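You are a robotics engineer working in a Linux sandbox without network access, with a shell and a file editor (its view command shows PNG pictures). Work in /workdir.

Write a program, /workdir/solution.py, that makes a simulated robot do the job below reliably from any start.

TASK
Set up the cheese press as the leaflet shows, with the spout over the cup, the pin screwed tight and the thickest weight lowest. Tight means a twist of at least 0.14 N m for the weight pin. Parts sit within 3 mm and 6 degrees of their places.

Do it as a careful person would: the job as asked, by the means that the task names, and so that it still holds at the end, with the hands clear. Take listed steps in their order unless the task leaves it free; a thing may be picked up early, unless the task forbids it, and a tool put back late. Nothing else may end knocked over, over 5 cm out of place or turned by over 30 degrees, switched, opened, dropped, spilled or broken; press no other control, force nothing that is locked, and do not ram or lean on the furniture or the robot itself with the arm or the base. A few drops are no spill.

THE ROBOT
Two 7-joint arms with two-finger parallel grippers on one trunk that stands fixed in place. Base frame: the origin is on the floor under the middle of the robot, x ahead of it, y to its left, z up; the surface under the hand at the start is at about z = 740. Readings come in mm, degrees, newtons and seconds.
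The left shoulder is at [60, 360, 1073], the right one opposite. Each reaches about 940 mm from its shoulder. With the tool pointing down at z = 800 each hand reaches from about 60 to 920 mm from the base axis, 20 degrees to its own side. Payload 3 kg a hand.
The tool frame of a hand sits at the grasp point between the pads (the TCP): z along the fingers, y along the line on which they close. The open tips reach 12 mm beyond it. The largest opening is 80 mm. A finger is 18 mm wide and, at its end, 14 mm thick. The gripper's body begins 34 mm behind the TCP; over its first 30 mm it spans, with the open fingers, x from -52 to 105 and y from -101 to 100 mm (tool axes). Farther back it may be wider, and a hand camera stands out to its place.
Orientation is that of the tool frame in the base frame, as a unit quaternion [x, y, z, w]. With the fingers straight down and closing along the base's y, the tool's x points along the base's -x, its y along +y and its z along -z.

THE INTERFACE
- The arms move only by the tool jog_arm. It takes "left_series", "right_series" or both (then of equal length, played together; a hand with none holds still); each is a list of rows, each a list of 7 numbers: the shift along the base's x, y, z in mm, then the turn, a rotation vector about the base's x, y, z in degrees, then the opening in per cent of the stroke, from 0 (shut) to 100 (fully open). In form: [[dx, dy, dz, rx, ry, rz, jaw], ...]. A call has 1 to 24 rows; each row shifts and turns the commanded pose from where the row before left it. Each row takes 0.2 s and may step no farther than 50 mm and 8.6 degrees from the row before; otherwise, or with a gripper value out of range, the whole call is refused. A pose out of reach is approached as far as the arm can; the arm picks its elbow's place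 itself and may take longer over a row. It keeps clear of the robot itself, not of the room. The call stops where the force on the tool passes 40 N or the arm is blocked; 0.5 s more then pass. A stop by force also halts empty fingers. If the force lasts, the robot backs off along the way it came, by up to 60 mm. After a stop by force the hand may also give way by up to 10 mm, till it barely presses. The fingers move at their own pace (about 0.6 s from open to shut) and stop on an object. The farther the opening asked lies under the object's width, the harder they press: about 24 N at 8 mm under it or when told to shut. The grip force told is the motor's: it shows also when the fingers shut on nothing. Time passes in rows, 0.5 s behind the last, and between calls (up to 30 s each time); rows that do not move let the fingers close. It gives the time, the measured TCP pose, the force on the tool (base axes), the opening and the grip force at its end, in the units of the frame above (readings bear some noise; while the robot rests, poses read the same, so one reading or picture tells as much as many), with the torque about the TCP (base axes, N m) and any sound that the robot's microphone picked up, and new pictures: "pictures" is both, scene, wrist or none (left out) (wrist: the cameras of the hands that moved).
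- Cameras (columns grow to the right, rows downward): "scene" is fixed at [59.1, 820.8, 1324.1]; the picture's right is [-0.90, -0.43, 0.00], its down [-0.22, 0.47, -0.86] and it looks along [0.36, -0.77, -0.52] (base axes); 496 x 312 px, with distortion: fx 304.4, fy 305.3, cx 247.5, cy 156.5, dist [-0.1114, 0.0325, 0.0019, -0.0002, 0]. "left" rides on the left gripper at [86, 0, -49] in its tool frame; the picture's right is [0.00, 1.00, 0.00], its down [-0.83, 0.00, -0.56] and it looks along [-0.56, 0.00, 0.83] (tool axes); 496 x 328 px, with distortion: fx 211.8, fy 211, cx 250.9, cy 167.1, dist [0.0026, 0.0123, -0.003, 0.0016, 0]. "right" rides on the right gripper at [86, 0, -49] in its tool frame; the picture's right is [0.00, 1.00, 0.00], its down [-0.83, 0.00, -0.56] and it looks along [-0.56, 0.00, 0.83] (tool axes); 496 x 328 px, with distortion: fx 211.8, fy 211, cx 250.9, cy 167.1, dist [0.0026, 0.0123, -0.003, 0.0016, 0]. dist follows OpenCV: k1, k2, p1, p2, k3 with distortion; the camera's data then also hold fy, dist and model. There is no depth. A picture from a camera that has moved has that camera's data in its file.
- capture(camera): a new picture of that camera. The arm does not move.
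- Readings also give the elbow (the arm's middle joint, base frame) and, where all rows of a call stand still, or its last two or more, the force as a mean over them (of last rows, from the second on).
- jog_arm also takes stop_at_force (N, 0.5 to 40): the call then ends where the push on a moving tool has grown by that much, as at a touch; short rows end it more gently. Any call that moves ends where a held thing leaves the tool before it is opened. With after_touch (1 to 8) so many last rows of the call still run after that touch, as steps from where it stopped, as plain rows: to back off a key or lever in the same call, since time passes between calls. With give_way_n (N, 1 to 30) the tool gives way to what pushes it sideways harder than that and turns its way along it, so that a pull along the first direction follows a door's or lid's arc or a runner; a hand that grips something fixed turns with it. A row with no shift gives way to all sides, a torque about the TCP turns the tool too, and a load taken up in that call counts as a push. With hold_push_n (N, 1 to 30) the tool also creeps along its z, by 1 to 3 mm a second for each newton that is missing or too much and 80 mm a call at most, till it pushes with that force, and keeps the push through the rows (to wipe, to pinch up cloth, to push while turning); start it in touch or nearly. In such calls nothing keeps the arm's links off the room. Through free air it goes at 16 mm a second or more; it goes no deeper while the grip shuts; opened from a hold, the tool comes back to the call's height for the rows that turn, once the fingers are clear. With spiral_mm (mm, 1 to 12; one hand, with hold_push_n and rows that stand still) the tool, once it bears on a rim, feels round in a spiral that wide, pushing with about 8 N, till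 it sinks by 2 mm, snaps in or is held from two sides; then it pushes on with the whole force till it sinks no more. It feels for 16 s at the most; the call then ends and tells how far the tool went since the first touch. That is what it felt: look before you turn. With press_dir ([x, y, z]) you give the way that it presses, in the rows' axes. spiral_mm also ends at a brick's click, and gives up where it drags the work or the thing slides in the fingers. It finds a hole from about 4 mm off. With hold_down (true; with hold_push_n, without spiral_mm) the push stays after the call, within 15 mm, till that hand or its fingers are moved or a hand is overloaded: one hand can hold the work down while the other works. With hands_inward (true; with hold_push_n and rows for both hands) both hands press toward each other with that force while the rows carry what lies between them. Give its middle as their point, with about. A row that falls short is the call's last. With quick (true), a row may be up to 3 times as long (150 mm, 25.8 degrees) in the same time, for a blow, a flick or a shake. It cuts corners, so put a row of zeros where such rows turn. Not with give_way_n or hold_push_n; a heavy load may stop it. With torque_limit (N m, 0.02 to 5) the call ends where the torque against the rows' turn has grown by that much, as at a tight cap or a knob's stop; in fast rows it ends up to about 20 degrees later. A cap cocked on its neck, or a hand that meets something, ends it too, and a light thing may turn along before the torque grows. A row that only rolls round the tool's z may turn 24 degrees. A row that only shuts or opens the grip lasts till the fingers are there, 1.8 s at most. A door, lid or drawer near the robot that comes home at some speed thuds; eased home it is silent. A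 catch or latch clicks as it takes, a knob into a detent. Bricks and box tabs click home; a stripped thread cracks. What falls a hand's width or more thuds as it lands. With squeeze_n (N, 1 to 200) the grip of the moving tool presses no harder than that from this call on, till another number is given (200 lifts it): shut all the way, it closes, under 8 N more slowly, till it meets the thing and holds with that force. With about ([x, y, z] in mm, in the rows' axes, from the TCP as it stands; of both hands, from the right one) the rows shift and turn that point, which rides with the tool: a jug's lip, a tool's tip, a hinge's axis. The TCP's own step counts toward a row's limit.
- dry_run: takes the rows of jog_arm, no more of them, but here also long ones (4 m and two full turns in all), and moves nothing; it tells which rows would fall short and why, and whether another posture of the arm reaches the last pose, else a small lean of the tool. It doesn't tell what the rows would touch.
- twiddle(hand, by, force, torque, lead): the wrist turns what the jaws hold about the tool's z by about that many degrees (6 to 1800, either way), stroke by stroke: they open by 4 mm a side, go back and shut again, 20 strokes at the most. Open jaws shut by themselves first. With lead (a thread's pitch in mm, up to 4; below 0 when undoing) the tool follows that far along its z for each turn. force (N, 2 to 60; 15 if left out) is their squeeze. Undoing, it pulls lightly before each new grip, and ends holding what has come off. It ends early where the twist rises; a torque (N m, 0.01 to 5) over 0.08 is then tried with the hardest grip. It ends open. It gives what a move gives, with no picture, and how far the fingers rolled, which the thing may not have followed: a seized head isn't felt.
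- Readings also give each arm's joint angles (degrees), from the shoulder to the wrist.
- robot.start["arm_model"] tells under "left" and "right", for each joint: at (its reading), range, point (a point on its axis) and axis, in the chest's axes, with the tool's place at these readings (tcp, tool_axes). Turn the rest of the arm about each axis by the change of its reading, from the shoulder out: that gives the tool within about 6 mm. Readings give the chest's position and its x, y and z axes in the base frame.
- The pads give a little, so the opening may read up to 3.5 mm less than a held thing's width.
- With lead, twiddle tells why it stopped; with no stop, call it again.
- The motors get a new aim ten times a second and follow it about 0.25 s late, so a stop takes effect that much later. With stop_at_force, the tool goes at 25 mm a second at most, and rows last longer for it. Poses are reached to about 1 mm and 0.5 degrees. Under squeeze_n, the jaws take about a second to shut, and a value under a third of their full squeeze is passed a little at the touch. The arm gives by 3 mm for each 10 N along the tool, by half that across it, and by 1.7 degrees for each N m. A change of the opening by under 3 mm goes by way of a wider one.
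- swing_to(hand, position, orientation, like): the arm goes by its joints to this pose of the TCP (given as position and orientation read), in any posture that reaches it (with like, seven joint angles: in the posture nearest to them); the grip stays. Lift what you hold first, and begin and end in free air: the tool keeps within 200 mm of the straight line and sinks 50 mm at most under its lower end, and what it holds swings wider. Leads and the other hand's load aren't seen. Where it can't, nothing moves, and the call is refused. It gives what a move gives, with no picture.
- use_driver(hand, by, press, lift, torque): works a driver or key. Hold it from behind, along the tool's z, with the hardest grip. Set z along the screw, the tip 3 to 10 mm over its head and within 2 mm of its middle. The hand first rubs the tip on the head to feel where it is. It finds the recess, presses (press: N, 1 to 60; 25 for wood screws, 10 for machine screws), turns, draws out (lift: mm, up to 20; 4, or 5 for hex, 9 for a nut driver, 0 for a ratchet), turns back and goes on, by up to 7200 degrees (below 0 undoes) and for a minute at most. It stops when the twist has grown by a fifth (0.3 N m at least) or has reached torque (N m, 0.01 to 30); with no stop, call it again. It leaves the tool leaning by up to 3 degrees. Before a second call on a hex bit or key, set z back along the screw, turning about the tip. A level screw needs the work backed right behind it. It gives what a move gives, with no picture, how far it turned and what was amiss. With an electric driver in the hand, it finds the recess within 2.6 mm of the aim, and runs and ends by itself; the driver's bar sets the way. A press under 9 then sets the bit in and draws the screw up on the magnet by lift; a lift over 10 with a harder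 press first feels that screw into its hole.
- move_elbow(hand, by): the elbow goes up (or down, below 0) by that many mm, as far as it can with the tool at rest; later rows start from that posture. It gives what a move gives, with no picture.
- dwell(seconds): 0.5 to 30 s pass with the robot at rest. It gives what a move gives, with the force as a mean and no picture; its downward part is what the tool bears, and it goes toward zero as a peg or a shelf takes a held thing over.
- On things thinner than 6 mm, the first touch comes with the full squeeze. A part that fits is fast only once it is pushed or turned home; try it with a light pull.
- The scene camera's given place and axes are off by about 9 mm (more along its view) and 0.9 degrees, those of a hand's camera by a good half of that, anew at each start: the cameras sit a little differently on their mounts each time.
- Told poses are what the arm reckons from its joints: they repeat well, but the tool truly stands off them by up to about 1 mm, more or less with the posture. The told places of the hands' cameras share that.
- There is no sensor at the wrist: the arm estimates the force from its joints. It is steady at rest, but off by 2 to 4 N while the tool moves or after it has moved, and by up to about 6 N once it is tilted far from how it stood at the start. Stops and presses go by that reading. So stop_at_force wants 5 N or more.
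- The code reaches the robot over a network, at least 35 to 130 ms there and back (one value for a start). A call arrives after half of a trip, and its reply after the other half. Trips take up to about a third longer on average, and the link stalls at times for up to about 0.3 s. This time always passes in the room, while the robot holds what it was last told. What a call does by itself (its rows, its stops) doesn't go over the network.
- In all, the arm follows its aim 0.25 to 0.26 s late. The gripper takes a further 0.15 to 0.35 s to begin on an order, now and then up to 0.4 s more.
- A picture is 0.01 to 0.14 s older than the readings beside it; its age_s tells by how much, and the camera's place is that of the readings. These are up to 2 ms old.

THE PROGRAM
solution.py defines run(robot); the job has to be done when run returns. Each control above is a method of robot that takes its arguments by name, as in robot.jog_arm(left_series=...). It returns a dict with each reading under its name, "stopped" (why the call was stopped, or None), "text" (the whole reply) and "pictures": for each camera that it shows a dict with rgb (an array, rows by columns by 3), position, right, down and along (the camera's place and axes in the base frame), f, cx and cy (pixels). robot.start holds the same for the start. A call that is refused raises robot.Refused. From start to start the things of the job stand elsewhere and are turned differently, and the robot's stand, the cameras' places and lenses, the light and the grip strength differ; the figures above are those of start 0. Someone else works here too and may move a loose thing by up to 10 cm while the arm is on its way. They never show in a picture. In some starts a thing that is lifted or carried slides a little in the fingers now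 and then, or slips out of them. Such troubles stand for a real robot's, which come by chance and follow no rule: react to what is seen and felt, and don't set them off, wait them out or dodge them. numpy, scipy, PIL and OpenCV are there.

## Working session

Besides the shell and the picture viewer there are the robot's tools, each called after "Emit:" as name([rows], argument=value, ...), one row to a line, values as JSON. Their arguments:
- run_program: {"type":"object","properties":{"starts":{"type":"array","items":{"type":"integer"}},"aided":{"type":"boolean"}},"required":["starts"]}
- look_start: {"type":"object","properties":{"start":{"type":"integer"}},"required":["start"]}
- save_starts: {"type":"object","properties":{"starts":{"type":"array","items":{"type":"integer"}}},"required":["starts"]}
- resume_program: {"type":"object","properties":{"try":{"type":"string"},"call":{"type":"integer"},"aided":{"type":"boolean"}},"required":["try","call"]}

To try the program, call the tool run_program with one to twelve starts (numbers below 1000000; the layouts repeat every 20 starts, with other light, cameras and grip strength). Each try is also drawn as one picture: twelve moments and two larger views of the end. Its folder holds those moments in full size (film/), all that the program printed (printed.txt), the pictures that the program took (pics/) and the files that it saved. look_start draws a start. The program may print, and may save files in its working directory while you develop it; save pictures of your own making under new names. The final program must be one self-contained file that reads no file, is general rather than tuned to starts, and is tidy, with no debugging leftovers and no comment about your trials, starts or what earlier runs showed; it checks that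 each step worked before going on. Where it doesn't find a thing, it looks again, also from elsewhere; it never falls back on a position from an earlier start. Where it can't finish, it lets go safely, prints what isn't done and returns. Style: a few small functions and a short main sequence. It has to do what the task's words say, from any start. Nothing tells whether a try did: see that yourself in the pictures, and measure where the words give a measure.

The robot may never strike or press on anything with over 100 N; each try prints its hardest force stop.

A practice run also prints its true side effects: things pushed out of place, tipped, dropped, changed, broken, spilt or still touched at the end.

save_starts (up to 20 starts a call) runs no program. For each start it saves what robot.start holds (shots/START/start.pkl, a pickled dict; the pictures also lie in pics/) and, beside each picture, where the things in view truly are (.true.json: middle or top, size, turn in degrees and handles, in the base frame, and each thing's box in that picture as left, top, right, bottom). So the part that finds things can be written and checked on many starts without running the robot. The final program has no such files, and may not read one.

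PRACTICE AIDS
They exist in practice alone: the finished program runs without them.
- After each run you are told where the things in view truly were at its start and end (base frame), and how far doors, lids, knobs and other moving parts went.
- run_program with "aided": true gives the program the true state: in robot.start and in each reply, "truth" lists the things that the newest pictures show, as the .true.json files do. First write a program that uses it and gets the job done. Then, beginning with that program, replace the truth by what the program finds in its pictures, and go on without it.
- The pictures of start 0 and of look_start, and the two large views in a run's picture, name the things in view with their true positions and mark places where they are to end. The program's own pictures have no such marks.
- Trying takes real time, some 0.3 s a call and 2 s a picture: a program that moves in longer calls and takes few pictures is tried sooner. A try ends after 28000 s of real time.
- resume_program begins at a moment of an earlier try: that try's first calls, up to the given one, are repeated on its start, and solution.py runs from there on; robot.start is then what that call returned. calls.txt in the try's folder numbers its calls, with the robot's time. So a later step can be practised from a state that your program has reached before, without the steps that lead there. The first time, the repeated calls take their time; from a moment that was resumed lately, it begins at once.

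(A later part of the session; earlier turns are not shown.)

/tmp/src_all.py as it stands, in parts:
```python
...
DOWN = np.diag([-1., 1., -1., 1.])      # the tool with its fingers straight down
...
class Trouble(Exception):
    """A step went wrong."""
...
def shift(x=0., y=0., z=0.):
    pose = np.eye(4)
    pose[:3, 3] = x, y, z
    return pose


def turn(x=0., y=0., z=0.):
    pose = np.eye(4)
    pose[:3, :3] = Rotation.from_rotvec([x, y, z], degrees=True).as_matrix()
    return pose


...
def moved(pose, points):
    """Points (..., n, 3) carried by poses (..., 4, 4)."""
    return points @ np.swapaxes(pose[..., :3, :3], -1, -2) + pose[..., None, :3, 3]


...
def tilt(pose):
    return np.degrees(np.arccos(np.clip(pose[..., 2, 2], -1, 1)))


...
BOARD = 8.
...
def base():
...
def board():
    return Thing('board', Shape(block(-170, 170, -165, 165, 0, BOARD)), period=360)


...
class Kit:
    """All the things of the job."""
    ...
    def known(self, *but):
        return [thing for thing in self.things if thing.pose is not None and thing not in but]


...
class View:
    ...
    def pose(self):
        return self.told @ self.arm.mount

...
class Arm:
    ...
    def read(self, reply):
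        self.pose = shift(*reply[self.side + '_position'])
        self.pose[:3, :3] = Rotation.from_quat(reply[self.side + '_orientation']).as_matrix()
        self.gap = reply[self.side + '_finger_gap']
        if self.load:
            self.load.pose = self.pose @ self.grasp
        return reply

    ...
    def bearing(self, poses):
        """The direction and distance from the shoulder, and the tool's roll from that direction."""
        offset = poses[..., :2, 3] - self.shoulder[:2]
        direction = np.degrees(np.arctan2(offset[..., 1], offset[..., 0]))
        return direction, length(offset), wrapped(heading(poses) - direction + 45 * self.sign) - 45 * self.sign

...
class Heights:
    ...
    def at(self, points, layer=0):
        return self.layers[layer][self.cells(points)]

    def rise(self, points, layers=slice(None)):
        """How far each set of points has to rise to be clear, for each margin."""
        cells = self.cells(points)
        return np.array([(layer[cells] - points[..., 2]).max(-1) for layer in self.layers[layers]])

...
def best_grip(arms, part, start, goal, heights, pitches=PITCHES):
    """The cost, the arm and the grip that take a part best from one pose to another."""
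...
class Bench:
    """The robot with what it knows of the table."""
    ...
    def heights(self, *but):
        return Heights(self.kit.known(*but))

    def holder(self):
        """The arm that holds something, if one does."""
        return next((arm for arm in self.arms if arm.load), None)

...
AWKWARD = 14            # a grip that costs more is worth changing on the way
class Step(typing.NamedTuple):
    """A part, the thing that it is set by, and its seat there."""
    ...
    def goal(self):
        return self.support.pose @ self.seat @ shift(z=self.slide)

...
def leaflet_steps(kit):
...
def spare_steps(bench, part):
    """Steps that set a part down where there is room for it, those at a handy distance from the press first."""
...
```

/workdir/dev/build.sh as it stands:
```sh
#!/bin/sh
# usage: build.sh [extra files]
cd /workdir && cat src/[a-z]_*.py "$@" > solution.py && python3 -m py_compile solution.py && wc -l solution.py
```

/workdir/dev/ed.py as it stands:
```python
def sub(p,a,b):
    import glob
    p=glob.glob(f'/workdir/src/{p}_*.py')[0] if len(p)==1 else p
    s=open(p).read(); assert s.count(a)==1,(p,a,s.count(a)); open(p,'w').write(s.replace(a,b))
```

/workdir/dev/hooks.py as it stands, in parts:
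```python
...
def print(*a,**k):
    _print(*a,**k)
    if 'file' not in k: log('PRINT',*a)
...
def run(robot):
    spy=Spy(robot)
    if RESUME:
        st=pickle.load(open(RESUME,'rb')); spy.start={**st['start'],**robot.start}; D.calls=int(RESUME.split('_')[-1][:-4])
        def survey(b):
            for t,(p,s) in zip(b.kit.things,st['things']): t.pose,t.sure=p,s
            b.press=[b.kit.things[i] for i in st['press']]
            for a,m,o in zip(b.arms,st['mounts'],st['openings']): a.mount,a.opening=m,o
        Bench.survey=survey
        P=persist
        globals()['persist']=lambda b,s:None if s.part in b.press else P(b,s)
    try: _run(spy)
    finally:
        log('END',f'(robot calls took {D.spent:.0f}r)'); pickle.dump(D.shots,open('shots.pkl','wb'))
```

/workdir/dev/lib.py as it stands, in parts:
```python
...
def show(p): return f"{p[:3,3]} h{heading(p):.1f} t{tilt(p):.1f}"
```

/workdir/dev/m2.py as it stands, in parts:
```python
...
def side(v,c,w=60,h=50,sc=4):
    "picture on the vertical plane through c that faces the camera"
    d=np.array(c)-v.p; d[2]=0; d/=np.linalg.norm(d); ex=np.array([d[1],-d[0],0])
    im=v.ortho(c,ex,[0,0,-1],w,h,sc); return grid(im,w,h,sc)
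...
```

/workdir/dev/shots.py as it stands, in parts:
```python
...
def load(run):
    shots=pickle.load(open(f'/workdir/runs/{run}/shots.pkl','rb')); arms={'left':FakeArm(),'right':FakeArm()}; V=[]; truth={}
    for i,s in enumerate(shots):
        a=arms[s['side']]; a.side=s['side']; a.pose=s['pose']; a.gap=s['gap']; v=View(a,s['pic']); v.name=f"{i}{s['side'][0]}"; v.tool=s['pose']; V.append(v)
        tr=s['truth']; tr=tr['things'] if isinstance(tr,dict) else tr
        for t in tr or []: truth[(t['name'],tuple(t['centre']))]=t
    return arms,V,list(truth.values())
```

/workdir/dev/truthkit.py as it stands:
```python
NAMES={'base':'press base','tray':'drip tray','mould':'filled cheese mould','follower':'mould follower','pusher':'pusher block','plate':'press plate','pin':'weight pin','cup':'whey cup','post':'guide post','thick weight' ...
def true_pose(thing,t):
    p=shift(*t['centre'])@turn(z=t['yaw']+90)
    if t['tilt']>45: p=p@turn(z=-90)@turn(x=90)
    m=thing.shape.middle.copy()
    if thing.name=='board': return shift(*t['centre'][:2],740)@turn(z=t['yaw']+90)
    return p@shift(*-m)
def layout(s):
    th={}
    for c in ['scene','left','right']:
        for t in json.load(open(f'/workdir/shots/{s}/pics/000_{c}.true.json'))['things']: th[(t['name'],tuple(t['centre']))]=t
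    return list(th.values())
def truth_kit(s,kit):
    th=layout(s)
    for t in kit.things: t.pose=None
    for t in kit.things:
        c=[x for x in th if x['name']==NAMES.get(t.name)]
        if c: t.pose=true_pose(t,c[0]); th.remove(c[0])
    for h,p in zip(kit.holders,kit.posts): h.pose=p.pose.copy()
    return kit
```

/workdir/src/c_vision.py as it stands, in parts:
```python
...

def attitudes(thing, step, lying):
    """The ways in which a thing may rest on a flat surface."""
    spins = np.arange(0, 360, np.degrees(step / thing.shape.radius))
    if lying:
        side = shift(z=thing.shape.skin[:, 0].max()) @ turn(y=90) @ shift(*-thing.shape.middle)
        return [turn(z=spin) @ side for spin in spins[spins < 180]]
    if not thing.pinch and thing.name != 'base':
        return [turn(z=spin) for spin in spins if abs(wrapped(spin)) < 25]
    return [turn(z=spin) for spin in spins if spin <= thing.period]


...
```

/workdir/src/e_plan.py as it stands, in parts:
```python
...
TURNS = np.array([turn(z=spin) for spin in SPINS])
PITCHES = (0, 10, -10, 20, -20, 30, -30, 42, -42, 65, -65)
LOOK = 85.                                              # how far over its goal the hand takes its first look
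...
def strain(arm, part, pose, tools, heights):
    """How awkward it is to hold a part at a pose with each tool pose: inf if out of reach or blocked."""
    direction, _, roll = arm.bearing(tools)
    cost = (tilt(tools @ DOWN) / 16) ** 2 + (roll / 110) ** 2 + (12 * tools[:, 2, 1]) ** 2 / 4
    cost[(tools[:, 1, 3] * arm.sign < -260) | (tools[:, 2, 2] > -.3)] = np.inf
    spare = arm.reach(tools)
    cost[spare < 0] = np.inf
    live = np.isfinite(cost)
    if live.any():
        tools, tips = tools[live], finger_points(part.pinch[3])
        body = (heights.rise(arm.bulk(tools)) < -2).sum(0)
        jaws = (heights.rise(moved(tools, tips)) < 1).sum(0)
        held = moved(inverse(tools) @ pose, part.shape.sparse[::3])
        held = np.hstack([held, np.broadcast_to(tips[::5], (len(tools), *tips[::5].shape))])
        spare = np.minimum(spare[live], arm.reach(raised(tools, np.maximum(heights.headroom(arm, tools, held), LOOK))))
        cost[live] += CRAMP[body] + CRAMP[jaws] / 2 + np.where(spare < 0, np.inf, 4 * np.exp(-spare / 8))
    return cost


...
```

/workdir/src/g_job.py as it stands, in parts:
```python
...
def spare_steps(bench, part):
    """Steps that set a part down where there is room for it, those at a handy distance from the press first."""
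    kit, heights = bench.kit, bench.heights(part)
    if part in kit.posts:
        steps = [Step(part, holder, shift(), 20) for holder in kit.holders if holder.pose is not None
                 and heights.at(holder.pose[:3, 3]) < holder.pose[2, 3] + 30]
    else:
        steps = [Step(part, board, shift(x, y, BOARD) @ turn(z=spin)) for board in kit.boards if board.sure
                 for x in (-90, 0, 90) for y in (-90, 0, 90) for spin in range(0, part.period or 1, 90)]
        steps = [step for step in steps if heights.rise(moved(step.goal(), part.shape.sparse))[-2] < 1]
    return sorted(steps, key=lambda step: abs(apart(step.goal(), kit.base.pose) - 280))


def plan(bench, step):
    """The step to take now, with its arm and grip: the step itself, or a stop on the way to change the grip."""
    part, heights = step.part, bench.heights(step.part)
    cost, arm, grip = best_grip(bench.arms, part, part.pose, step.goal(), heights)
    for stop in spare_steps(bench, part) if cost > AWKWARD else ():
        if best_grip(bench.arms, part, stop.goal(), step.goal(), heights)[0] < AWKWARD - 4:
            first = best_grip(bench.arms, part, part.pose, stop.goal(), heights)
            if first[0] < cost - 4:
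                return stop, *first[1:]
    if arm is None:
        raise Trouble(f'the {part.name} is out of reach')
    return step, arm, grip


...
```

```bash
cd /workdir && python3 - <<'EOF'
exec(open('/workdir/dev/ed.py').read())
sub('c','''def attitudes(thing, step, lying):''','''def on_its_side(thing):
    return shift(z=thing.shape.skin[:, 0].max()) @ turn(y=90) @ shift(*-thing.shape.middle)


def attitudes(thing, step, lying):''')
sub('c','''        side = shift(z=thing.shape.skin[:, 0].max()) @ turn(y=90) @ shift(*-thing.shape.middle)
        return [turn(z=spin) @ side for spin in spins[spins < 180]]''','''        return [turn(z=spin) @ on_its_side(thing) for spin in spins[spins < 180]]''')
sub('e',"65, -65)","65, -65, 90, -90)")
sub('g','''    if part in kit.posts:
        steps = [Step(part, holder, shift(), 20) for holder in kit.holders if holder.pose is not None
                 and heights.at(holder.pose[:3, 3]) < holder.pose[2, 3] + 30]
    else:
        steps = [Step(part, board, shift(x, y, BOARD) @ turn(z=spin)) for board in kit.boards if board.sure
                 for x in (-90, 0, 90) for y in (-90, 0, 90) for spin in range(0, part.period or 1, 90)]
        steps = [step for step in steps if heights.rise(moved(step.goal(), part.shape.sparse))[-2] < 1]
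''','''    seats = [] if part in kit.posts else [turn(z=spin) for spin in range(0, part.period or 1, 90)]
    if tilt(part.pose) > 45:
        seats += [turn(z=spin) @ on_its_side(part) for spin in range(0, 360, 90)]
    steps = [Step(part, board, shift(x, y, BOARD) @ seat) for board in kit.boards if board.sure
             for x in (-90, 0, 90) for y in (-90, 0, 90) for seat in seats]
    steps = [step for step in steps if heights.rise(moved(step.goal(), part.shape.sparse))[-2] < 1]
    if part in kit.posts:
        steps += [Step(part, holder, shift(), 20) for holder in kit.holders if holder.pose is not None
                  and heights.at(holder.pose[:3, 3]) < holder.pose[2, 3] + 30]
''')
sub('g','''    part, heights = step.part, bench.heights(step.part)
    cost, arm, grip = best_grip(bench.arms, part, part.pose, step.goal(), heights)
    for stop in spare_steps(bench, part) if cost > AWKWARD else ():
        if best_grip(bench.arms, part, stop.goal(), step.goal(), heights)[0] < AWKWARD - 4:
            first = best_grip(bench.arms, part, part.pose, stop.goal(), heights)
            if first[0] < cost - 4:
                return stop, *first[1:]
    if arm is None:
        raise Trouble(f'the {part.name} is out of reach')
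    return step, arm, grip
''','''    now, part, heights = step, step.part, bench.heights(step.part)
    cost, arm, grip = best_grip(bench.arms, part, part.pose, step.goal(), heights)
    for stop in spare_steps(bench, part):
        if cost > AWKWARD and (second := best_grip(bench.arms, part, stop.goal(), step.goal(), heights)[0]) + 4 < cost:
            first, *hold = best_grip(bench.arms, part, part.pose, stop.goal(), heights)
            if first + 4 < cost:
                cost, now, (arm, grip) = max(first, second) + 4, stop, hold
    if arm is None:
        raise Trouble(f'the {part.name} is out of reach')
    return now, arm, grip
''')
EOF
export OMP_NUM_THREADS=1; (timeout 560 python3 dev/t_plan.py 0 8 1 12 5 10 > /tmp/a.txt 2>&1 & timeout 560 python3 dev/t_plan.py 80 9 10 11 13 14 15 16 17 18 19 > /tmp/b.txt 2>&1; wait); cat /tmp/a.txt /tmp/b.txt
```

```text
8 cup 0.5r/0 post 3.4r/20 post 0.3r/0 post 0.2r/0 post 0.0r/0 tray 4.4l/10 mould 1.2l/0 follo 3.8r/10 pushe 0.6r/0 plate 0.1l/0 SPARE:pin 1.0r/90 pin 16.0r/42 thick 0.7r/0 mediu 0.1l/0 thin  0.8r/0 57
1 cup 0.8r/0 post 0.1r/0 post 0.1r/0 post 0.1r/0 post 0.0r/0 tray 7.3l/0 mould 1.2l/0 follo 1.7r/0 pushe 0.6r/0 plate 0.0l/0 pin 17.1r/42 thick 0.4r/0 mediu 0.4r/0 thin  2.4r/10 54
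12 cup 0.6r/0 post 0.2r/0 post 0.1r/0 post 0.1r/0 post 0.0r/0 SPARE:tray 1.4l/0 tray 3.0r/10 mould 1.3l/0 follo 1.6r/0 pushe 0.5r/0 SPARE:pin 6.4r/10 plate 0.0l/0 pin 0.1r/0 thick 0.5r/0 mediu 0.3r/0 thin  0.2r/0 42
5 cup 0.1r/0 post 0.1r/0 post 0.1r/0 post 0.1r/0 post 0.0r/0 SPARE:tray 1.2r/0 tray 3.6r/10 mould 1.4l/0 follo 1.7r/0 pushe 1.2r/0 plate 0.5l/0 pin 0.5r/0 thick 0.2r/0 mediu 0.2r/0 thin  0.1r/0 30
10 cup 0.4r/0 post 0.1r/0 post 0.7r/0 post 0.1r/0 post 0.2r/0 SPARE:tray 1.5r/0 tray 3.9r/0 mould 3.7l/10 follo 1.6r/0 pushe 0.5r/0 plate 0.1l/0 pin 0.1r/0 thick 4.6r/10 mediu 2.1r/10 thin  1.2r/0 40
9 cup 0.2r/0 post 0.1r/0 post 0.1r/0 post 0.2r/0 post 0.1r/0 SPARE:tray 1.2r/0 tray 2.7l/10 mould 2.2r/0 follo 1.6r/0 pushe 2.6r/10 plate 0.1l/0 pin 0.2r/0 thick 0.9r/0 mediu 0.1r/0 thin  0.4r/0 40
10 cup 0.3r/0 post 0.1r/0 post 0.7r/0 post 0.1r/0 post 0.2r/0 tray 9.7l/0 mould 3.3l/10 follo 1.5r/0 pushe 1.1r/0 plate 0.1l/0 pin 0.1r/0 thick 10.5r/30 mediu 5.2r/20 thin  0.4r/0 30
11 cup 0.7r/0 post 0.1r/0 post 0.1r/0 post 0.1r/0 post 0.0r/0 tray 3.6r/10 mould 1.3l/0 follo 2.4r/0 pushe 11.2r/30 plate 0.1l/0 pin 0.4r/0 thick 1.0l/0 mediu 0.2r/0 thin  0.2r/0 26
13 cup 0.1r/0 post 0.1r/0 post 0.1r/0 post 0.1r/0 post 0.0r/0 tray 4.0l/10 mould 1.2l/0 follo 2.0r/0 pushe 0.5r/0 plate 0.1l/0 pin 0.2r/0 thick 0.2r/0 mediu 0.1r/0 thin  1.1r/0 18
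14 cup 1.2l/0 post 0.1r/0 post 0.1r/0 post 0.2r/0 post 0.1r/0 tray 3.1l/0 mould 1.9l/0 follo 3.9r/10 pushe 1.3l/0 plate 0.1l/0 pin 0.1r/0 thick 0.1r/0 mediu 1.3r/0 thin  0.5r/0 33
15 cup 0.4r/0 post 0.1r/0 post 0.2r/0 post 0.2r/0 post 0.2r/0 tray 2.6l/10 mould 13.2l/30 follo 2.4r/0 pushe 1.3r/0 plate 0.2l/0 pin 0.4r/0 thick 1.0r/0 mediu 9.6r/30 NONE thin weight [ 213. -263.] 24
16 cup 0.1r/0 post 1.0r/10 post 0.1r/0 post 0.1r/0 post 0.0r/0 tray 3.9r/10 mould 1.4l/0 follo 1.8r/0 pushe 0.5r/0 plate 1.5l/10 pin 0.6r/0 thick 0.1r/0 mediu 0.1r/0 thin  0.1r/0 26
17 cup 0.4r/0 post 0.1r/0 post 0.2r/0 post 0.2r/0 post 0.2r/0 tray 3.7l/10 mould 13.0l/30 follo 2.0r/0 pushe 0.9r/0 plate 0.2l/0 pin 4.7r/10 thick 0.5r/0 mediu 0.7r/0 thin  0.7r/0 28
18 cup 0.2r/0 post 0.2r/0 post 0.1r/0 post 0.1r/0 post 0.0r/0 tray 3.5r/10 mould 1.7l/0 follo 2.6l/0 pushe 1.1r/0 plate 0.0l/0 pin 0.2r/0 thick 0.6r/0 mediu 0.1r/0 thin  0.2r/0 24
19 cup 0.6r/0 post 0.3r/0 post 0.1r/0 post 0.1r/0 post 0.0r/0 tray 3.4l/10 mould 1.5l/0 follo 1.6r/0 pushe 0.7r/0 plate 0.1l/0 pin 0.0r/0 thick 0.0r/0 mediu 0.2r/0 thin  1.6r/10 16
```

```bash
cd /workdir && cat > dev/t12.py <<'EOF'
exec(open('/workdir/dev/lib.py').read()); exec(open('/workdir/dev/truthkit.py').read())
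KIT=Kit(); Kit=lambda:KIT
s=15
B=Bench(types.SimpleNamespace(start=pickle.load(open(f'/workdir/shots/{s%20}/start.pkl','rb')))); kit=KIT
truth_kit(s%20,kit); P0=kit.base.pose
for t in kit.things: t.sure=t.pose is not None
for t in kit.known(): print(t.name,show(t.pose))
steps=leaflet_steps(kit)
for st in steps[:-1]: st.part.pose=st.goal()
st=steps[-1]; p=st.part; H=B.heights(p)
for x in (200,230,260,290):
    row=[]
    for y in range(-560,-100,60):
        c,a,g=best_grip(B.arms,p,shift(x,y,740),st.goal(),H); row.append(f"{c:.1f}{a.side[0]}/{tilt(g@DOWN):.0f}" if a else 'NONE')
    print(x,row)
for s in range(20):
    print(s,min((t['centre'][0],t['centre'][1],t['name']) for t in layout(s)))
EOF
OMP_NUM_THREADS=1 python3 dev/t12.py
```

```text
base [ 515.17 -119.39  740.  ] h-4.0 t0.0
board [ 442. -422.  740.] h-0.0 t0.0
plate [593. 198. 757.] h82.0 t0.0
mould [314. 303. 748.] h54.0 t0.0
tray [356.99  98.63 748.5 ] h2.0 t0.0
follower [ 489. -320.  748.] h87.0 t0.0
thick weight [ 496. -485.  748.] h13.0 t0.0
medium weight [ 286. -415.  748.] h121.0 t0.0
thin weight [ 279. -218.  740.] h109.0 t0.0
post [ 567. -302.  748.] h-0.0 t0.0
post [ 567. -357.  748.] h-0.0 t0.0
post [ 567. -412.  748.] h-0.0 t0.0
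post [ 567. -467.  748.] h-0.0 t0.0
holder [ 567. -302.  748.] h-0.0 t0.0
holder [ 567. -357.  748.] h-0.0 t0.0
holder [ 567. -412.  748.] h-0.0 t0.0
holder [ 567. -467.  748.] h-0.0 t0.0
pusher [ 379. -408.  748.] h180.0 t0.0
cup [ 495. -596.  746.] h-13.0 t0.0
pin [ 334. -623.  740.] h20.0 t0.0
200 ['6.5r/20', '10.9r/30', 'NONE', 'NONE', 'NONE', '1.0l/0', '1.0l/0', '1.1l/0']
230 ['5.8r/20', '9.6r/30', 'NONE', 'NONE', 'NONE', '1.1l/0', '1.0l/0', '1.1l/0']
260 ['6.0r/20', '10.2r/30', '11.3r/30', '11.9r/30', '11.8r/30', '1.1l/0', '1.0l/0', '1.1l/0']
290 ['14.8r/30', 'NONE', 'NONE', 'NONE', 'NONE', '1.5l/0', '1.0l/0', '1.1l/0']
0 (293.0, -30.0, 'medium weight')
1 (373.0, -314.0, 'thin weight')
2 (393.0, -342.0, 'pusher block')
3 (458.0, -291.0, 'whey cup')
4 (474.0, -309.0, 'thin weight')
5 (467.0, -165.0, 'medium weight')
6 (345.0, -499.0, 'thick weight')
7 (359.0, 40.0, 'medium weight')
8 (459.0, -441.0, 'thick weight')
9 (367.0, -261.0, 'pusher block')
10 (324.0, -443.0, 'thick weight')
11 (341.0, -247.0, 'thick weight')
12 (432.0, -126.0, 'medium weight')
13 (411.0, -462.0, 'thick weight')
14 (330.0, -474.0, 'mould follower')
15 (279.0, -218.0, 'thin weight')
16 (509.0, -212.0, 'medium weight')
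17 (260.0, -510.0, 'weight pin')
18 (402.0, 330.0, 'filled cheese mould')
19 (426.0, -292.0, 'thin weight')
```

```bash
cd /workdir && python3 - <<'EOF'
exec(open('/workdir/dev/ed.py').read())
sub('e','''    direction, _, roll = arm.bearing(tools)
    cost = (tilt(tools @ DOWN) / 16) ** 2 + (roll / 110) ** 2 + (12 * tools[:, 2, 1]) ** 2 / 4
    cost[(tools[:, 1, 3] * arm.sign < -260) | (tools[:, 2, 2] > -.3)] = np.inf
''','''    roll, across = arm.bearing(tools)[2], -arm.sign * tools[:, 1, 3]
    cost = (tilt(tools @ DOWN) / 16) ** 2 + (roll / 110) ** 2 + (6 * tools[:, 2, 1]) ** 2 + 20 * (across > 260)
    cost[(across > 400) | (tools[:, 2, 2] > -.3)] = np.inf
''')
sub('dev/hooks.py','''        def survey(b):
''','''        L=leaflet_steps; globals()['leaflet_steps']=lambda kit:[s for s in L(kit) if kit.things.index(s.part) not in st['press']]
        def survey(b):
''')
sub('dev/hooks.py','''        P=persist
        globals()['persist']=lambda b,s:None if s.part in b.press else P(b,s)
''','')
EOF
sh dev/build.sh dev/hooks.py
```

```text
1383 solution.py
```

```bash
cd /workdir && (nohup sh -c 'for i in $(seq 1 60); do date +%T; free -m | sed -n 2p; ps -eo rss,pcpu,cmd --sort=-rss | head -4 | cut -c1-100; sleep 60; done' > /tmp/mem.txt 2>&1 &) ; sleep 1; cat /tmp/mem.txt
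```

```text
20:01:08
Mem:            3984         310        3522          13         377        3674
  RSS %CPU CMD
13272  0.2 /process_api --firecracker-init --addr 0.0.0.0:2024 --max-ws-buffer-size 32768 --block-lo
 5124  0.0 bash /dev/fd/3
```

Emit:
run_program(starts=[12,20,22,23,24,25,27,29,31,35], aided=true)

```text
start 12: the program ran to its end; ended at 1081 s after 536 calls; force stops 0; side effects: none; picture: runs/015_start12/film.png
truly, at the start (base frame, mm): press base middle [618.0, -32.0, 767.0], turned -90.0 degrees; guide post middle [717.0, -202.0, 834.0], turned -90.0 degrees; guide post middle [717.0, -257.0, 834.0], turned -90.0 degrees; guide post middle [717.0, -312.0, 834.0], turned -90.0 degrees; guide post middle [717.0, -367.0, 834.0], turned -90.0 degrees; drip tray middle [494.0, 143.0, 758.0], turned 88.0 degrees; filled cheese mould middle [488.0, 428.0, 786.0], turned 141.0 degrees; mould follower middle [630.0, -315.0, 765.0], turned -70.0 degrees; pusher block middle [694.0, -567.0, 760.0], turned 108.0 degrees; press plate middle [665.0, 200.0, 780.0], turned -91.0 degrees; thick weight middle [449.0, -464.0, 763.0], turned -109.0 degrees; medium weight middle [432.0, -126.0, 749.0], turned -34.0 degrees; thin weight middle [825.0, -327.0, 746.0], turned 122.0 degrees; whey cup middle [840.0, -429.0, 761.0], turned 168.0 degrees; weight pin middle [751.0, -116.0, 769.0], turned 67.0 degrees; parts board middle [592.0, -322.0, 754.0], turned -90.0 degrees
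truly, at the end (base frame, mm): press base middle [617.0, -32.0, 767.0], turned -90.0 degrees; guide post middle [697.0, 43.0, 854.0], turned -101.0 degrees; guide post middle [697.0, -107.0, 854.0], turned -101.0 degrees; guide post middle [607.0, 43.0, 854.0], turned -96.0 degrees; guide post middle [607.0, -107.0, 854.0], turned -56.0 degrees; drip tray middle [633.0, -32.0, 800.0], turned -90.0 degrees; filled cheese mould middle [653.0, -32.0, 834.0], turned -39.0 degrees; press plate middle [651.0, -32.0, 922.0], turned -90.0 degrees; thick weight middle [651.0, -33.0, 928.0], turned -64.0 degrees; medium weight middle [650.0, -32.0, 952.0], turned -34.0 degrees; thin weight middle [650.0, -32.0, 967.0], turned 122.0 degrees; whey cup middle [548.0, -33.0, 765.0], turned 178.0 degrees; weight pin middle [651.0, -32.0, 962.0], turned 84.0 degrees
follower: it slipped out of the fingers
The press is set up.

start 20: the program ran to its end; ended at 916 s after 454 calls; force stops 0; side effects: none; picture: runs/015_start20/film.png
truly, at the start (base frame, mm): press base middle [487.0, -44.0, 767.0], turned -100.0 degrees; guide post middle [593.0, -231.0, 834.0], turned -92.0 degrees; guide post middle [591.0, -286.0, 834.0], turned -92.0 degrees; guide post middle [589.0, -341.0, 834.0], turned -92.0 degrees; guide post middle [586.0, -396.0, 834.0], turned -92.0 degrees; drip tray middle [347.0, 186.0, 758.0], turned -90.0 degrees; filled cheese mould middle [317.0, 414.0, 788.0], turned 135.0 degrees; mould follower middle [347.0, -318.0, 765.0], turned -14.0 degrees; pusher block middle [491.0, -384.0, 768.0], turned 163.0 degrees; press plate middle [527.0, 264.0, 780.0], turned -80.0 degrees; thick weight middle [489.0, -264.0, 763.0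], turned -51.0 degrees; medium weight middle [293.0, -30.0, 749.0], turned 95.0 degrees; thin weight middle [298.0, -526.0, 751.0], turned 175.0 degrees; whey cup middle [466.0, -531.0, 765.0], turned -159.0 degrees; weight pin middle [399.0, -420.0, 777.0], turned 113.0 degrees; leaflet middle [765.0, -13.0, 873.0], turned -92.0 degrees
truly, at the end (base frame, mm): press base middle [487.0, -44.0, 767.0], turned -100.0 degrees; guide post middle [552.0, -133.0, 854.0], turned -89.0 degrees; guide post middle [579.0, 15.0, 854.0], turned -89.0 degrees; guide post middle [490.0, 31.0, 854.0], turned -89.0 degrees; guide post middle [464.0, -116.0, 854.0], turned -67.0 degrees; drip tray middle [503.0, -47.0, 800.0], turned -100.0 degrees; filled cheese mould middle [521.0, -51.0, 834.0], turned 99.0 degrees; pusher block middle [521.0, -51.0, 879.0], turned -114.0 degrees; press plate middle [522.0, -52.0, 922.0], turned -100.0 degrees; thick weight middle [522.0, -53.0, 928.0], turned -46.0 degrees; medium weight middle [521.0, -52.0, 952.0], turned 75.0 degrees; thin weight middle [522.0, -52.0, 967.0], turned -96.0 degrees; whey cup middle [419.0, -33.0, 765.0], turned -79.0 degrees; weight pin middle [522.0, -52.0, 962.0], turned 157.0 degrees; parts board middle [463.0, -346.0, 754.0], turned -92.0 degrees
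The press is set up.

start 22: the program ran to its end; ended at 924 s after 452 calls; force stops 0; side effects: none; picture: runs/015_start22/film.png
truly, at the start (base frame, mm): press base middle [587.0, 77.0, 767.0], turned -87.0 degrees; guide post middle [665.0, -93.0, 834.0], turned -90.0 degrees; guide post middle [665.0, -148.0, 834.0], turned -90.0 degrees; guide post middle [665.0, -203.0, 834.0], turned -90.0 degrees; guide post middle [665.0, -258.0, 834.0], turned -90.0 degrees; drip tray middle [435.0, 293.0, 758.0], turned 8.0 degrees; filled cheese mould middle [412.0, 531.0, 788.0], turned 26.0 degrees; mould follower middle [528.0, -162.0, 765.0], turned -81.0 degrees; pusher block middle [393.0, -342.0, 768.0], turned 164.0 degrees; press plate middle [647.0, 430.0, 777.0], turned 147.0 degrees; thick weight middle [645.0, -455.0, 755.0], turned -137.0 degrees; medium weight middle [481.0, -363.0, 757.0], turned 156.0 degrees; thin weight middle [601.0, -304.0, 754.0], turned -73.0 degrees; whey cup middle [799.0, -237.0, 761.0], turned 167.0 degrees; weight pin middle [617.0, -218.0, 777.0], turned -93.0 degrees; parts board middle [550.0, 370.0, 748.0], turned -92.0 degrees
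truly, at the end (base frame, mm): press base middle [587.0, 77.0, 767.0], turned -87.0 degrees; guide post middle [663.0, 157.0, 854.0], turned -98.0 degrees; guide post middle [573.0, 152.0, 854.0], turned -98.0 degrees; guide post middle [581.0, 2.0, 854.0], turned -76.0 degrees; guide post middle [671.0, 7.0, 854.0], turned -98.0 degrees; drip tray middle [604.0, 78.0, 800.0], turned -87.0 degrees; filled cheese mould middle [622.0, 79.0, 834.0], turned -32.0 degrees; press plate middle [622.0, 80.0, 922.0], turned 93.0 degrees; thick weight middle [622.0, 81.0, 928.0], turned -89.0 degrees; medium weight middle [623.0, 80.0, 952.0], turned -166.0 degrees; thin weight middle [623.0, 81.0, 967.0], turned -40.0 degrees; whey cup middle [518.0, 74.0, 765.0], turned 141.0 degrees; weight pin middle [622.0, 80.0, 962.0], turned -70.0 degrees; parts board middle [550.0, 370.0, 748.0], turned -92.0 degrees
The press is set up.

start 23: the program ran to its end; ended at 917 s after 450 calls; force stops 0; side effects: none; picture: runs/015_start23/film.png
truly, at the start (base frame, mm): press base middle [668.0, -32.0, 767.0], turned -90.0 degrees; guide post middle [767.0, -202.0, 834.0], turned -90.0 degrees; guide post middle [767.0, -257.0, 834.0], turned -90.0 degrees; guide post middle [767.0, -312.0, 834.0], turned -90.0 degrees; guide post middle [767.0, -367.0, 834.0], turned -90.0 degrees; drip tray middle [520.0, 180.0, 758.0], turned 132.0 degrees; filled cheese mould middle [494.0, 385.0, 788.0], turned 121.0 degrees; mould follower middle [678.0, -239.0, 765.0], turned 6.0 degrees; pusher block middle [594.0, -502.0, 765.0], turned 179.0 degrees; press plate middle [729.0, 203.0, 780.0], turned -94.0 degrees; thick weight middle [657.0, -344.0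, 763.0], turned -12.0 degrees; medium weight middle [483.0, -159.0, 756.0], turned -108.0 degrees; thin weight middle [469.0, -384.0, 754.0], turned 83.0 degrees; whey cup middle [458.0, -291.0, 766.0], turned -83.0 degrees; weight pin middle [909.0, -439.0, 769.0], turned -142.0 degrees; checked cloth middle [687.0, -845.0, 754.0], its own corners [[586.0, -834.0, 742.0], [699.0, -868.0, 740.0], [803.0, -892.0, 741.0], [647.0, -766.0, 741.0]], 31% lying open
truly, at the end (base frame, mm): press base middle [667.0, -32.0, 767.0], turned -90.0 degrees; guide post middle [657.0, -106.0, 854.0], turned -101.0 degrees; guide post middle [747.0, -106.0, 854.0], turned -102.0 degrees; guide post middle [747.0, 43.0, 854.0], turned -101.0 degrees; guide post middle [657.0, 44.0, 854.0], turned -56.0 degrees; drip tray middle [684.0, -32.0, 800.0], turned -90.0 degrees; filled cheese mould middle [702.0, -32.0, 834.0], turned -3.0 degrees; mould follower middle [703.0, -32.0, 866.0], turned 85.0 degrees; press plate middle [702.0, -30.0, 922.0], turned -90.0 degrees; thick weight middle [702.0, -30.0, 928.0], turned 10.0 degrees; medium weight middle [701.0, -30.0, 952.0], turned 167.0 degrees; thin weight middle [702.0, -30.0, 967.0], turned 162.0 degrees; whey cup middle [598.0, -32.0, 765.0], turned -87.0 degrees; weight pin middle [702.0, -30.0, 962.0], turned -112.0 degrees
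The press is set up.

start 24: the program ran to its end; ended at 941 s after 464 calls; force stops 0; side effects: none; picture: runs/015_start24/film.png
truly, at the start (base frame, mm): press base middle [644.0, 55.0, 767.0], turned -90.0 degrees; guide post middle [767.0, -102.0, 834.0], turned -90.0 degrees; guide post middle [767.0, -157.0, 834.0], turned -90.0 degrees; guide post middle [767.0, -212.0, 834.0], turned -90.0 degrees; guide post middle [767.0, -267.0, 834.0], turned -90.0 degrees; drip tray middle [559.0, 327.0, 758.0], turned 66.0 degrees; filled cheese mould middle [561.0, 503.0, 788.0], turned 80.0 degrees; mould follower middle [657.0, -117.0, 765.0], turned -90.0 degrees; pusher block middle [724.0, -323.0, 768.0], turned -32.0 degrees; press plate middle [755.0, 285.0, 780.0], turned 83.0 degrees; thick weight middle [567.0, -358.0, 763.0], turned 148.0 degrees; medium weight middle [555.0, -225.0, 757.0], turned 31.0 degrees; thin weight middle [474.0, -309.0, 754.0], turned -174.0 degrees; whey cup middle [809.0, -440.0, 761.0], turned -20.0 degrees; weight pin middle [693.0, -435.0, 769.0], turned -27.0 degrees; parts board middle [630.0, 371.0, 748.0], turned -92.0 degrees
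truly, at the end (base frame, mm): press base middle [644.0, 55.0, 767.0], turned -90.0 degrees; guide post middle [633.0, -19.0, 854.0], turned -56.0 degrees; guide post middle [723.0, 132.0, 854.0], turned -103.0 degrees; guide post middle [723.0, -18.0, 854.0], turned -102.0 degrees; guide post middle [633.0, 131.0, 854.0], turned -56.0 degrees; drip tray middle [660.0, 54.0, 800.0], turned -89.0 degrees; filled cheese mould middle [678.0, 54.0, 834.0], turned -46.0 degrees; pusher block middle [679.0, 54.0, 879.0], turned 53.0 degrees; press plate middle [678.0, 58.0, 922.0], turned 90.0 degrees; thick weight middle [679.0, 59.0, 928.0], turned -177.0 degrees; medium weight middle [678.0, 58.0, 952.0], turned 51.0 degrees; thin weight middle [679.0, 59.0, 967.0], turned -144.0 degrees; whey cup middle [575.0, 53.0, 765.0], turned -9.0 degrees; weight pin middle [678.0, 59.0, 962.0], turned 13.0 degrees
Not seen in place: post, post

start 25: the program ran to its end; ended at 1014 s after 503 calls; force stops 0; side effects: none; picture: runs/015_start25/film.png
truly, at the start (base frame, mm): press base middle [631.0, -122.0, 767.0], turned -87.0 degrees; guide post middle [706.0, -295.0, 834.0], turned -90.0 degrees; guide post middle [706.0, -350.0, 834.0], turned -90.0 degrees; guide post middle [706.0, -405.0, 834.0], turned -90.0 degrees; guide post middle [706.0, -460.0, 834.0], turned -90.0 degrees; drip tray middle [500.0, 100.0, 758.0], turned -88.0 degrees; filled cheese mould middle [569.0, 310.0, 788.0], turned 14.0 degrees; mould follower middle [607.0, -363.0, 765.0], turned 93.0 degrees; pusher block middle [843.0, -410.0, 760.0], turned -133.0 degrees; press plate middle [666.0, 145.0, 780.0], turned -88.0 degrees; thick weight middle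 [496.0, -404.0, 763.0], turned -132.0 degrees; medium weight middle [467.0, -165.0, 749.0], turned -41.0 degrees; thin weight middle [554.0, -649.0, 746.0], turned -39.0 degrees; whey cup middle [613.0, -508.0, 769.0], turned -108.0 degrees; weight pin middle [822.0, -545.0, 769.0], turned -159.0 degrees; parts board middle [575.0, 187.0, 748.0], turned -88.0 degrees
truly, at the end (base frame, mm): press base middle [631.0, -122.0, 767.0], turned -87.0 degrees; guide post middle [616.0, -48.0, 854.0], turned -87.0 degrees; guide post middle [715.0, -192.0, 854.0], turned -120.0 degrees; guide post middle [625.0, -198.0, 854.0], turned -75.0 degrees; guide post middle [706.0, -42.0, 854.0], turned -30.0 degrees; drip tray middle [648.0, -121.0, 800.0], turned -87.0 degrees; filled cheese mould middle [666.0, -120.0, 834.0], turned -79.0 degrees; mould follower middle [666.0, -121.0, 866.0], turned -175.0 degrees; pusher block middle [666.0, -121.0, 879.0], turned -58.0 degrees; press plate middle [665.0, -120.0, 922.0], turned -87.0 degrees; thick weight middle [665.0, -121.0, 928.0], turned -104.0 degrees; medium weight middle [666.0, -120.0, 952.0], turned -43.0 degrees; thin weight middle [666.0, -120.0, 967.0], turned 19.0 degrees; whey cup middle [562.0, -127.0, 765.0], turned -42.0 degrees; weight pin middle [665.0, -121.0, 962.0], turned -121.0 degrees; parts board middle [581.0, -415.0, 754.0], turned -90.0 degrees
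cup: it slipped out of the fingers
The press is set up.

start 27: the program ran to its end; ended at 630 s after 359 calls; force stops 0; side effects: none; picture: runs/015_start27/film.png
truly, at the start (base frame, mm): press base middle [549.0, 26.0, 767.0], turned -88.0 degrees; guide post middle [608.0, -142.0, 834.0], turned -90.0 degrees; guide post middle [608.0, -197.0, 834.0], turned -90.0 degrees; guide post middle [608.0, -252.0, 834.0], turned -90.0 degrees; guide post middle [607.0, -307.0, 834.0], turned -90.0 degrees; drip tray middle [430.0, 231.0, 758.0], turned -93.0 degrees; filled cheese mould middle [452.0, 492.0, 787.0], turned 115.0 degrees; mould follower middle [498.0, -156.0, 765.0], turned -90.0 degrees; pusher block middle [470.0, -293.0, 768.0], turned 38.0 degrees; press plate middle [600.0, 264.0, 780.0], turned -93.0 degrees; thick weight middle [362.0, -117.0, 763.0], turned 75.0 degrees; medium weight middle [359.0, 40.0, 749.0], turned -72.0 degrees; thin weight middle [442.0, -371.0, 754.0], turned 178.0 degrees; whey cup middle [560.0, -454.0, 761.0], turned 148.0 degrees; weight pin middle [476.0, -477.0, 769.0], turned -89.0 degrees; parts board middle [512.0, 313.0, 748.0], turned -93.0 degrees
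truly, at the end (base frame, mm): press base middle [549.0, 26.0, 767.0], turned -88.0 degrees; guide post middle [631.0, -47.0, 854.0], turned -103.0 degrees; guide post middle [536.0, 100.0, 854.0], turned -77.0 degrees; guide post middle [541.0, -50.0, 854.0], turned -69.0 degrees; guide post middle [626.0, 103.0, 854.0], turned -93.0 degrees; drip tray middle [565.0, 26.0, 800.0], turned -89.0 degrees; filled cheese mould middle [459.0, 583.0, 787.0], turned 176.0 degrees; mould follower middle [498.0, -156.0, 765.0], turned -90.0 degrees; pusher block middle [470.0, -293.0, 768.0], turned 38.0 degrees; press plate middle [600.0, 264.0, 780.0], turned -93.0 degrees; thick weight middle [362.0, -117.0, 763.0], turned 75.0 degrees; medium weight middle [359.0, 40.0, 749.0], turned -72.0 degrees; thin weight middle [442.0, -371.0, 754.0], turned 178.0 degrees; whey cup middle [479.0, 23.0, 765.0], turned 166.0 degrees; weight pin middle [476.0, -477.0, 769.0], turned -89.0 degrees
mould: it slipped out of the fingers
mould: the mould was not found
mould: the mould was not found
mould: the mould was not found
mould: the mould was not found
mould: the mould was not found
Stopped: the mould could not be put in place. Not done: mould, follower, pusher, plate, pin, thick weight, medium weight, thin weight

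start 29: the program ran to its end; ended at 956 s after 467 calls; force stops 0; side effects: none; picture: runs/015_start29/film.png
truly, at the start (base frame, mm): press base middle [518.0, -82.0, 767.0], turned -90.0 degrees; guide post middle [617.0, -252.0, 834.0], turned -90.0 degrees; guide post middle [617.0, -307.0, 834.0], turned -90.0 degrees; guide post middle [617.0, -362.0, 834.0], turned -90.0 degrees; guide post middle [617.0, -417.0, 834.0], turned -90.0 degrees; drip tray middle [379.0, 123.0, 758.0], turned -20.0 degrees; filled cheese mould middle [416.0, 364.0, 788.0], turned -98.0 degrees; mould follower middle [688.0, -430.0, 762.0], turned -89.0 degrees; pusher block middle [367.0, -261.0, 768.0], turned 28.0 degrees; press plate middle [573.0, 154.0, 780.0], turned -92.0 degrees; thick weight middle [368.0, -401.0, 763.0], turned 61.0 degrees; medium weight middle [543.0, -236.0, 757.0], turned 72.0 degrees; thin weight middle [484.0, -574.0, 746.0], turned -74.0 degrees; whey cup middle [625.0, -610.0, 761.0], turned 116.0 degrees; weight pin middle [576.0, -446.0, 777.0], turned 87.0 degrees; parts board middle [492.0, -372.0, 754.0], turned -90.0 degrees
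truly, at the end (base frame, mm): press base middle [517.0, -82.0, 767.0], turned -90.0 degrees; guide post middle [597.0, -7.0, 854.0], turned -101.0 degrees; guide post middle [597.0, -157.0, 854.0], turned -101.0 degrees; guide post middle [507.0, -7.0, 854.0], turned -11.0 degrees; guide post middle [507.0, -157.0, 854.0], turned -56.0 degrees; drip tray middle [534.0, -82.0, 800.0], turned -90.0 degrees; filled cheese mould middle [553.0, -82.0, 834.0], turned 106.0 degrees; pusher block middle [553.0, -82.0, 879.0], turned 94.0 degrees; press plate middle [551.0, -81.0, 922.0], turned -90.0 degrees; thick weight middle [551.0, -82.0, 928.0], turned 96.0 degrees; medium weight middle [551.0, -82.0, 952.0], turned 1.0 degrees; thin weight middle [551.0, -82.0, 967.0], turned 41.0 degrees; whey cup middle [447.0, -82.0, 765.0], turned 150.0 degrees; weight pin middle [551.0, -81.0, 962.0], turned 128.0 degrees; parts board middle [492.0, -372.0, 754.0], turned -90.0 degrees
The press is set up.

start 31: the program ran to its end; ended at 978 s after 475 calls; force stops 0; side effects: none; picture: runs/015_start31/film.png
truly, at the start (base frame, mm): press base middle [537.0, -88.0, 767.0], turned -87.0 degrees; guide post middle [617.0, -252.0, 834.0], turned -90.0 degrees; guide post middle [617.0, -307.0, 834.0], turned -90.0 degrees; guide post middle [617.0, -362.0, 834.0], turned -90.0 degrees; guide post middle [617.0, -417.0, 834.0], turned -90.0 degrees; drip tray middle [407.0, 138.0, 758.0], turned -94.0 degrees; filled cheese mould middle [406.0, 383.0, 788.0], turned -29.0 degrees; mould follower middle [361.0, -96.0, 757.0], turned 98.0 degrees; pusher block middle [347.0, -347.0, 768.0], turned 174.0 degrees; press plate middle [607.0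, 270.0, 777.0], turned -89.0 degrees; thick weight middle [341.0, -247.0, 763.0], turned 99.0 degrees; medium weight middle [540.0, -409.0, 757.0], turned 8.0 degrees; thin weight middle [391.0, -624.0, 746.0], turned 175.0 degrees; whey cup middle [790.0, -367.0, 761.0], turned -81.0 degrees; weight pin middle [710.0, -332.0, 769.0], turned -1.0 degrees; parts board middle [491.0, 216.0, 748.0], turned -94.0 degrees
truly, at the end (base frame, mm): press base middle [537.0, -88.0, 767.0], turned -87.0 degrees; guide post middle [531.0, -163.0, 854.0], turned -98.0 degrees; guide post middle [621.0, -158.0, 854.0], turned -120.0 degrees; guide post middle [612.0, -8.0, 854.0], turned -8.0 degrees; guide post middle [522.0, -14.0, 854.0], turned -53.0 degrees; drip tray middle [552.0, -87.0, 800.0], turned -87.0 degrees; filled cheese mould middle [572.0, -86.0, 834.0], turned 167.0 degrees; press plate middle [571.0, -86.0, 922.0], turned -87.0 degrees; thick weight middle [571.0, -85.0, 928.0], turned 122.0 degrees; medium weight middle [571.0, -86.0, 952.0], turned 43.0 degrees; thin weight middle [571.0, -87.0, 967.0], turned -117.0 degrees; whey cup middle [468.0, -92.0, 765.0], turned -33.0 degrees; weight pin middle [571.0, -86.0, 962.0], turned 22.0 degrees; parts board middle [492.0, -372.0, 754.0], turned -90.0 degrees
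The press is set up.

start 35: the program ran to its end; ended at 1000 s after 487 calls; force stops 0; side effects: none; picture: runs/015_start35/film.png
truly, at the start (base frame, mm): press base middle [481.0, -117.0, 767.0], turned -94.0 degrees; guide post middle [567.0, -302.0, 834.0], turned -90.0 degrees; guide post middle [567.0, -357.0, 834.0], turned -90.0 degrees; guide post middle [567.0, -412.0, 834.0], turned -90.0 degrees; guide post middle [567.0, -467.0, 834.0], turned -90.0 degrees; drip tray middle [339.0, 98.0, 758.0], turned -88.0 degrees; filled cheese mould middle [314.0, 303.0, 788.0], turned -36.0 degrees; mould follower middle [489.0, -320.0, 765.0], turned -3.0 degrees; pusher block middle [379.0, -408.0, 768.0], turned 90.0 degrees; press plate middle [593.0, 198.0, 780.0], turned -8.0 degrees; thick weight middle [496.0, -485.0, 763.0], turned -77.0 degrees; medium weight middle [286.0, -415.0, 757.0], turned 31.0 degrees; thin weight middle [279.0, -218.0, 746.0], turned 19.0 degrees; whey cup middle [495.0, -596.0, 767.0], turned -103.0 degrees; weight pin middle [334.0, -623.0, 769.0], turned -70.0 degrees; parts board middle [442.0, -422.0, 754.0], turned -90.0 degrees
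truly, at the end (base frame, mm): press base middle [481.0, -117.0, 767.0], turned -94.0 degrees; guide post middle [465.0, -190.0, 854.0], turned -61.0 degrees; guide post middle [554.0, -197.0, 854.0], turned -106.0 degrees; guide post middle [475.0, -41.0, 854.0], turned -47.0 degrees; guide post middle [565.0, -47.0, 854.0], turned -16.0 degrees; drip tray middle [497.0, -118.0, 800.0], turned -95.0 degrees; filled cheese mould middle [515.0, -120.0, 834.0], turned 15.0 degrees; pusher block middle [516.0, -121.0, 879.0], turned -180.0 degrees; press plate middle [514.0, -118.0, 922.0], turned -94.0 degrees; thick weight middle [514.0, -118.0, 928.0], turned -36.0 degrees; medium weight middle [513.0, -118.0, 952.0], turned 76.0 degrees; thin weight middle [513.0, -118.0, 967.0], turned 40.0 degrees; whey cup middle [411.0, -112.0, 765.0], turned -17.0 degrees; weight pin middle [514.0, -118.0, 962.0], turned 1.0 degrees; parts board middle [442.0, -422.0, 754.0], turned -90.0 degrees
medium weight: the fingers missed it
The press is set up.
```

```bash
cd /workdir; python3 dev/end.py 015; grep Mem /tmp/mem.txt | awk '{print $3}' | sort -n | tail -2; sed -n 60,66p /tmp/mem.txt; sed -n '/STEP mould/,$p' runs/015_start27/log.txt | cut -c1-220 | head -50
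```

```text
015_start12 cup 1.0 tray 0.5/y0 mould 1.5 follower 1.8 block 1.5 plate 0.5/y0 pin 0.5 thick 1.1 medium 1.5 thin 1.5 posts 0.5,0.5,0.5,0.5
015_start20 cup 1.0 tray 0.3/y0 mould 1.0 follower 1.0 block 1.0 plate 2.3/y0 pin 2.3 thick 3.2 medium 2.0 thin 2.3 posts 1.4,1.3,0.8,0.4
015_start22 cup 0.6 tray 0.5/y0 mould 0.6 follower 1.6 block 2.0 plate 1.3/y0 pin 1.3 thick 2.3 medium 2.0 thin 2.7 posts 1.1,0.8,0.7,1.0
015_start23 cup 0.0 tray 0.5/y0 mould 0.5 follower 1.5 block 1.5 plate 2.1/y0 pin 2.1 thick 2.1 medium 2.1 thin 2.1 posts 1.1/t1,1.1,0.5,1.1/t1
015_start24 cup 2.0 tray 1.1/y1 mould 1.1 follower 1.1 block 1.1 plate 3.0/y0 pin 4.0 thick 4.0 medium 3.0 thin 4.0 posts 1.1/t1,2.1/t1,2.1/t1,1.1/t1
015_start25 cup 1.4 tray 0.5/y0 mould 0.6 follower 1.0 block 1.0 plate 0.5/y0 pin 0.9 thick 0.9 medium 0.6 thin 0.6 posts 0.7,1.0,0.8,1.1
015_start27 cup 1.2 tray 0.8/y-1 mould 569.6/z-47/t89 follower 202.2/z-101 block 339.7/z-111 plate 237.4/z-142/y-5 pin 515.5/z-193 thick 264.3/z-165 medium 224.8/z-203 thin 422.6/z-213 posts 0.8,0.6,0.7,0.7
015_start29 cup 1.0 tray 0.5/y0 mould 1.5 follower 1.5 block 1.5 plate 1.1/y0 pin 1.1 thick 0.5 medium 0.5 thin 0.5 posts 0.5,0.5,0.5,0.5
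015_start31 cup 0.4 tray 1.5/y0 mould 0.6 follower 1.0 block 1.7 plate 0.5/y0 pin 0.5 thick 1.3 medium 0.5 thin 0.9 posts 0.7,1.0,1.1,0.7
015_start35 cup 1.2 tray 0.5/y-1 mould 0.7 follower 1.7 block 1.7 plate 2.0/y0 pin 2.0 thick 2.0 medium 2.8 thin 2.8 posts 1.1,1.1/t1,0.9/t1,0.9/t1
2452
2631
20:11:08
Mem:            3984        2238        1657          13         314        1746
  RSS %CPU CMD
[206 359s 869r] STEP mould (robot calls took 536r)
[206 359s 870r]  plan mould direct left pitch 0
[210 371s 883r]   #53 confirm mould True [452.5 486.1 748. ] h0.0 t9.5 d [0.  0.2 0.4] 0.93 1045 err=[0.8 0.6 0.4] tilt 9
[213 374s 887r]   #54 confirm mould True [452.6 486.1 747.5] h0.0 t9.4 d [ 0.1  0.  -0.5] 0.89 1223 err=[ 0.8  0.6 -0. ] tilt 9
[217 380s 897r]   took mould 4.6
[218 383s 901r]    jog_arm {} STOP stopped in row 4 (left hand): the held thing left the tool; the commanded pose is now the measured one [496.0, 487.0, 916.1] F [0.8, -1.3, 0.6] T [0.05, 0.05, 0.2] gap 0.0 left joints a
[218 383s 901r] PRINT mould: it slipped out of the fingers
[219 384s 902r]    jog_arm {} STOP stopped in row 1 (left hand): the held thing left the tool; the commanded pose is now the measured one [495.7, 487.0, 916.5] F [1.2, -1.6, 0.8] T [0.1, -0.06, 0.09] gap 0.0 left joints 
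[226 394s 918r]   search mould 3 False [452.1 486.3 843.2] h0.0 t9.4  err=[ -6.5 -90.2  95.6] tilt 89
[242 420s 957r]   search mould 8 True [456.4 586.8 735.1] h-0.0 t0.0 0.46 478 err=[ -2.6   3.8 -11.9] tilt 89
[242 420s 958r]  plan mould direct left pitch 0
[244 426s 964r]   #66 confirm mould False [456.4 586.8 735.1] h-0.0 t0.0 d [0. 0. 0.] 0.15 958 err=[ -2.6   3.8 -11.9] tilt 89
[251 435s 979r]   search mould 3 False [456.4 586.8 735.1] h-0.0 t0.0  err=[ -2.6   3.8 -11.9] tilt 89
[267 463s 1020r]   search mould 8 False [456.4 586.8 735.1] h-0.0 t0.0  err=[ -2.6   3.8 -11.9] tilt 89
[267 463s 1020r] PRINT mould: the mould was not found
[273 475s 1037r]   search mould 3 False [456.4 586.8 735.1] h-0.0 t0.0  err=[ -2.6   3.8 -11.9] tilt 89
[289 503s 1077r]   search mould 8 False [456.4 586.8 735.1] h-0.0 t0.0  err=[ -2.6   3.8 -11.9] tilt 89
[289 503s 1077r] PRINT mould: the mould was not found
[295 515s 1093r]   search mould 3 False [456.4 586.8 735.1] h-0.0 t0.0  err=[ -2.6   3.8 -11.9] tilt 89
[311 543s 1131r]   search mould 8 False [456.4 586.8 735.1] h-0.0 t0.0  err=[ -2.6   3.8 -11.9] tilt 89
[311 543s 1131r] PRINT mould: the mould was not found
[317 554s 1147r]   search mould 3 False [456.4 586.8 735.1] h-0.0 t0.0  err=[ -2.6   3.8 -11.9] tilt 89
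[333 582s 1186r]   search mould 8 False [456.4 586.8 735.1] h-0.0 t0.0  err=[ -2.6   3.8 -11.9] tilt 89
[333 582s 1186r] PRINT mould: the mould was not found
[339 593s 1200r]   search mould 3 False [456.4 586.8 735.1] h-0.0 t0.0  err=[ -2.6   3.8 -11.9] tilt 89
[355 620s 1235r]   search mould 8 False [456.4 586.8 735.1] h-0.0 t0.0  err=[ -2.6   3.8 -11.9] tilt 89
[355 620s 1235r] PRINT mould: the mould was not found
[355 620s 1235r] PRINT Stopped: the mould could not be put in place. Not done: mould, follower, pusher, plate, pin, thick weight, medium weight, thin weight
[359 630s 1243r] END (robot calls took 883r)
```

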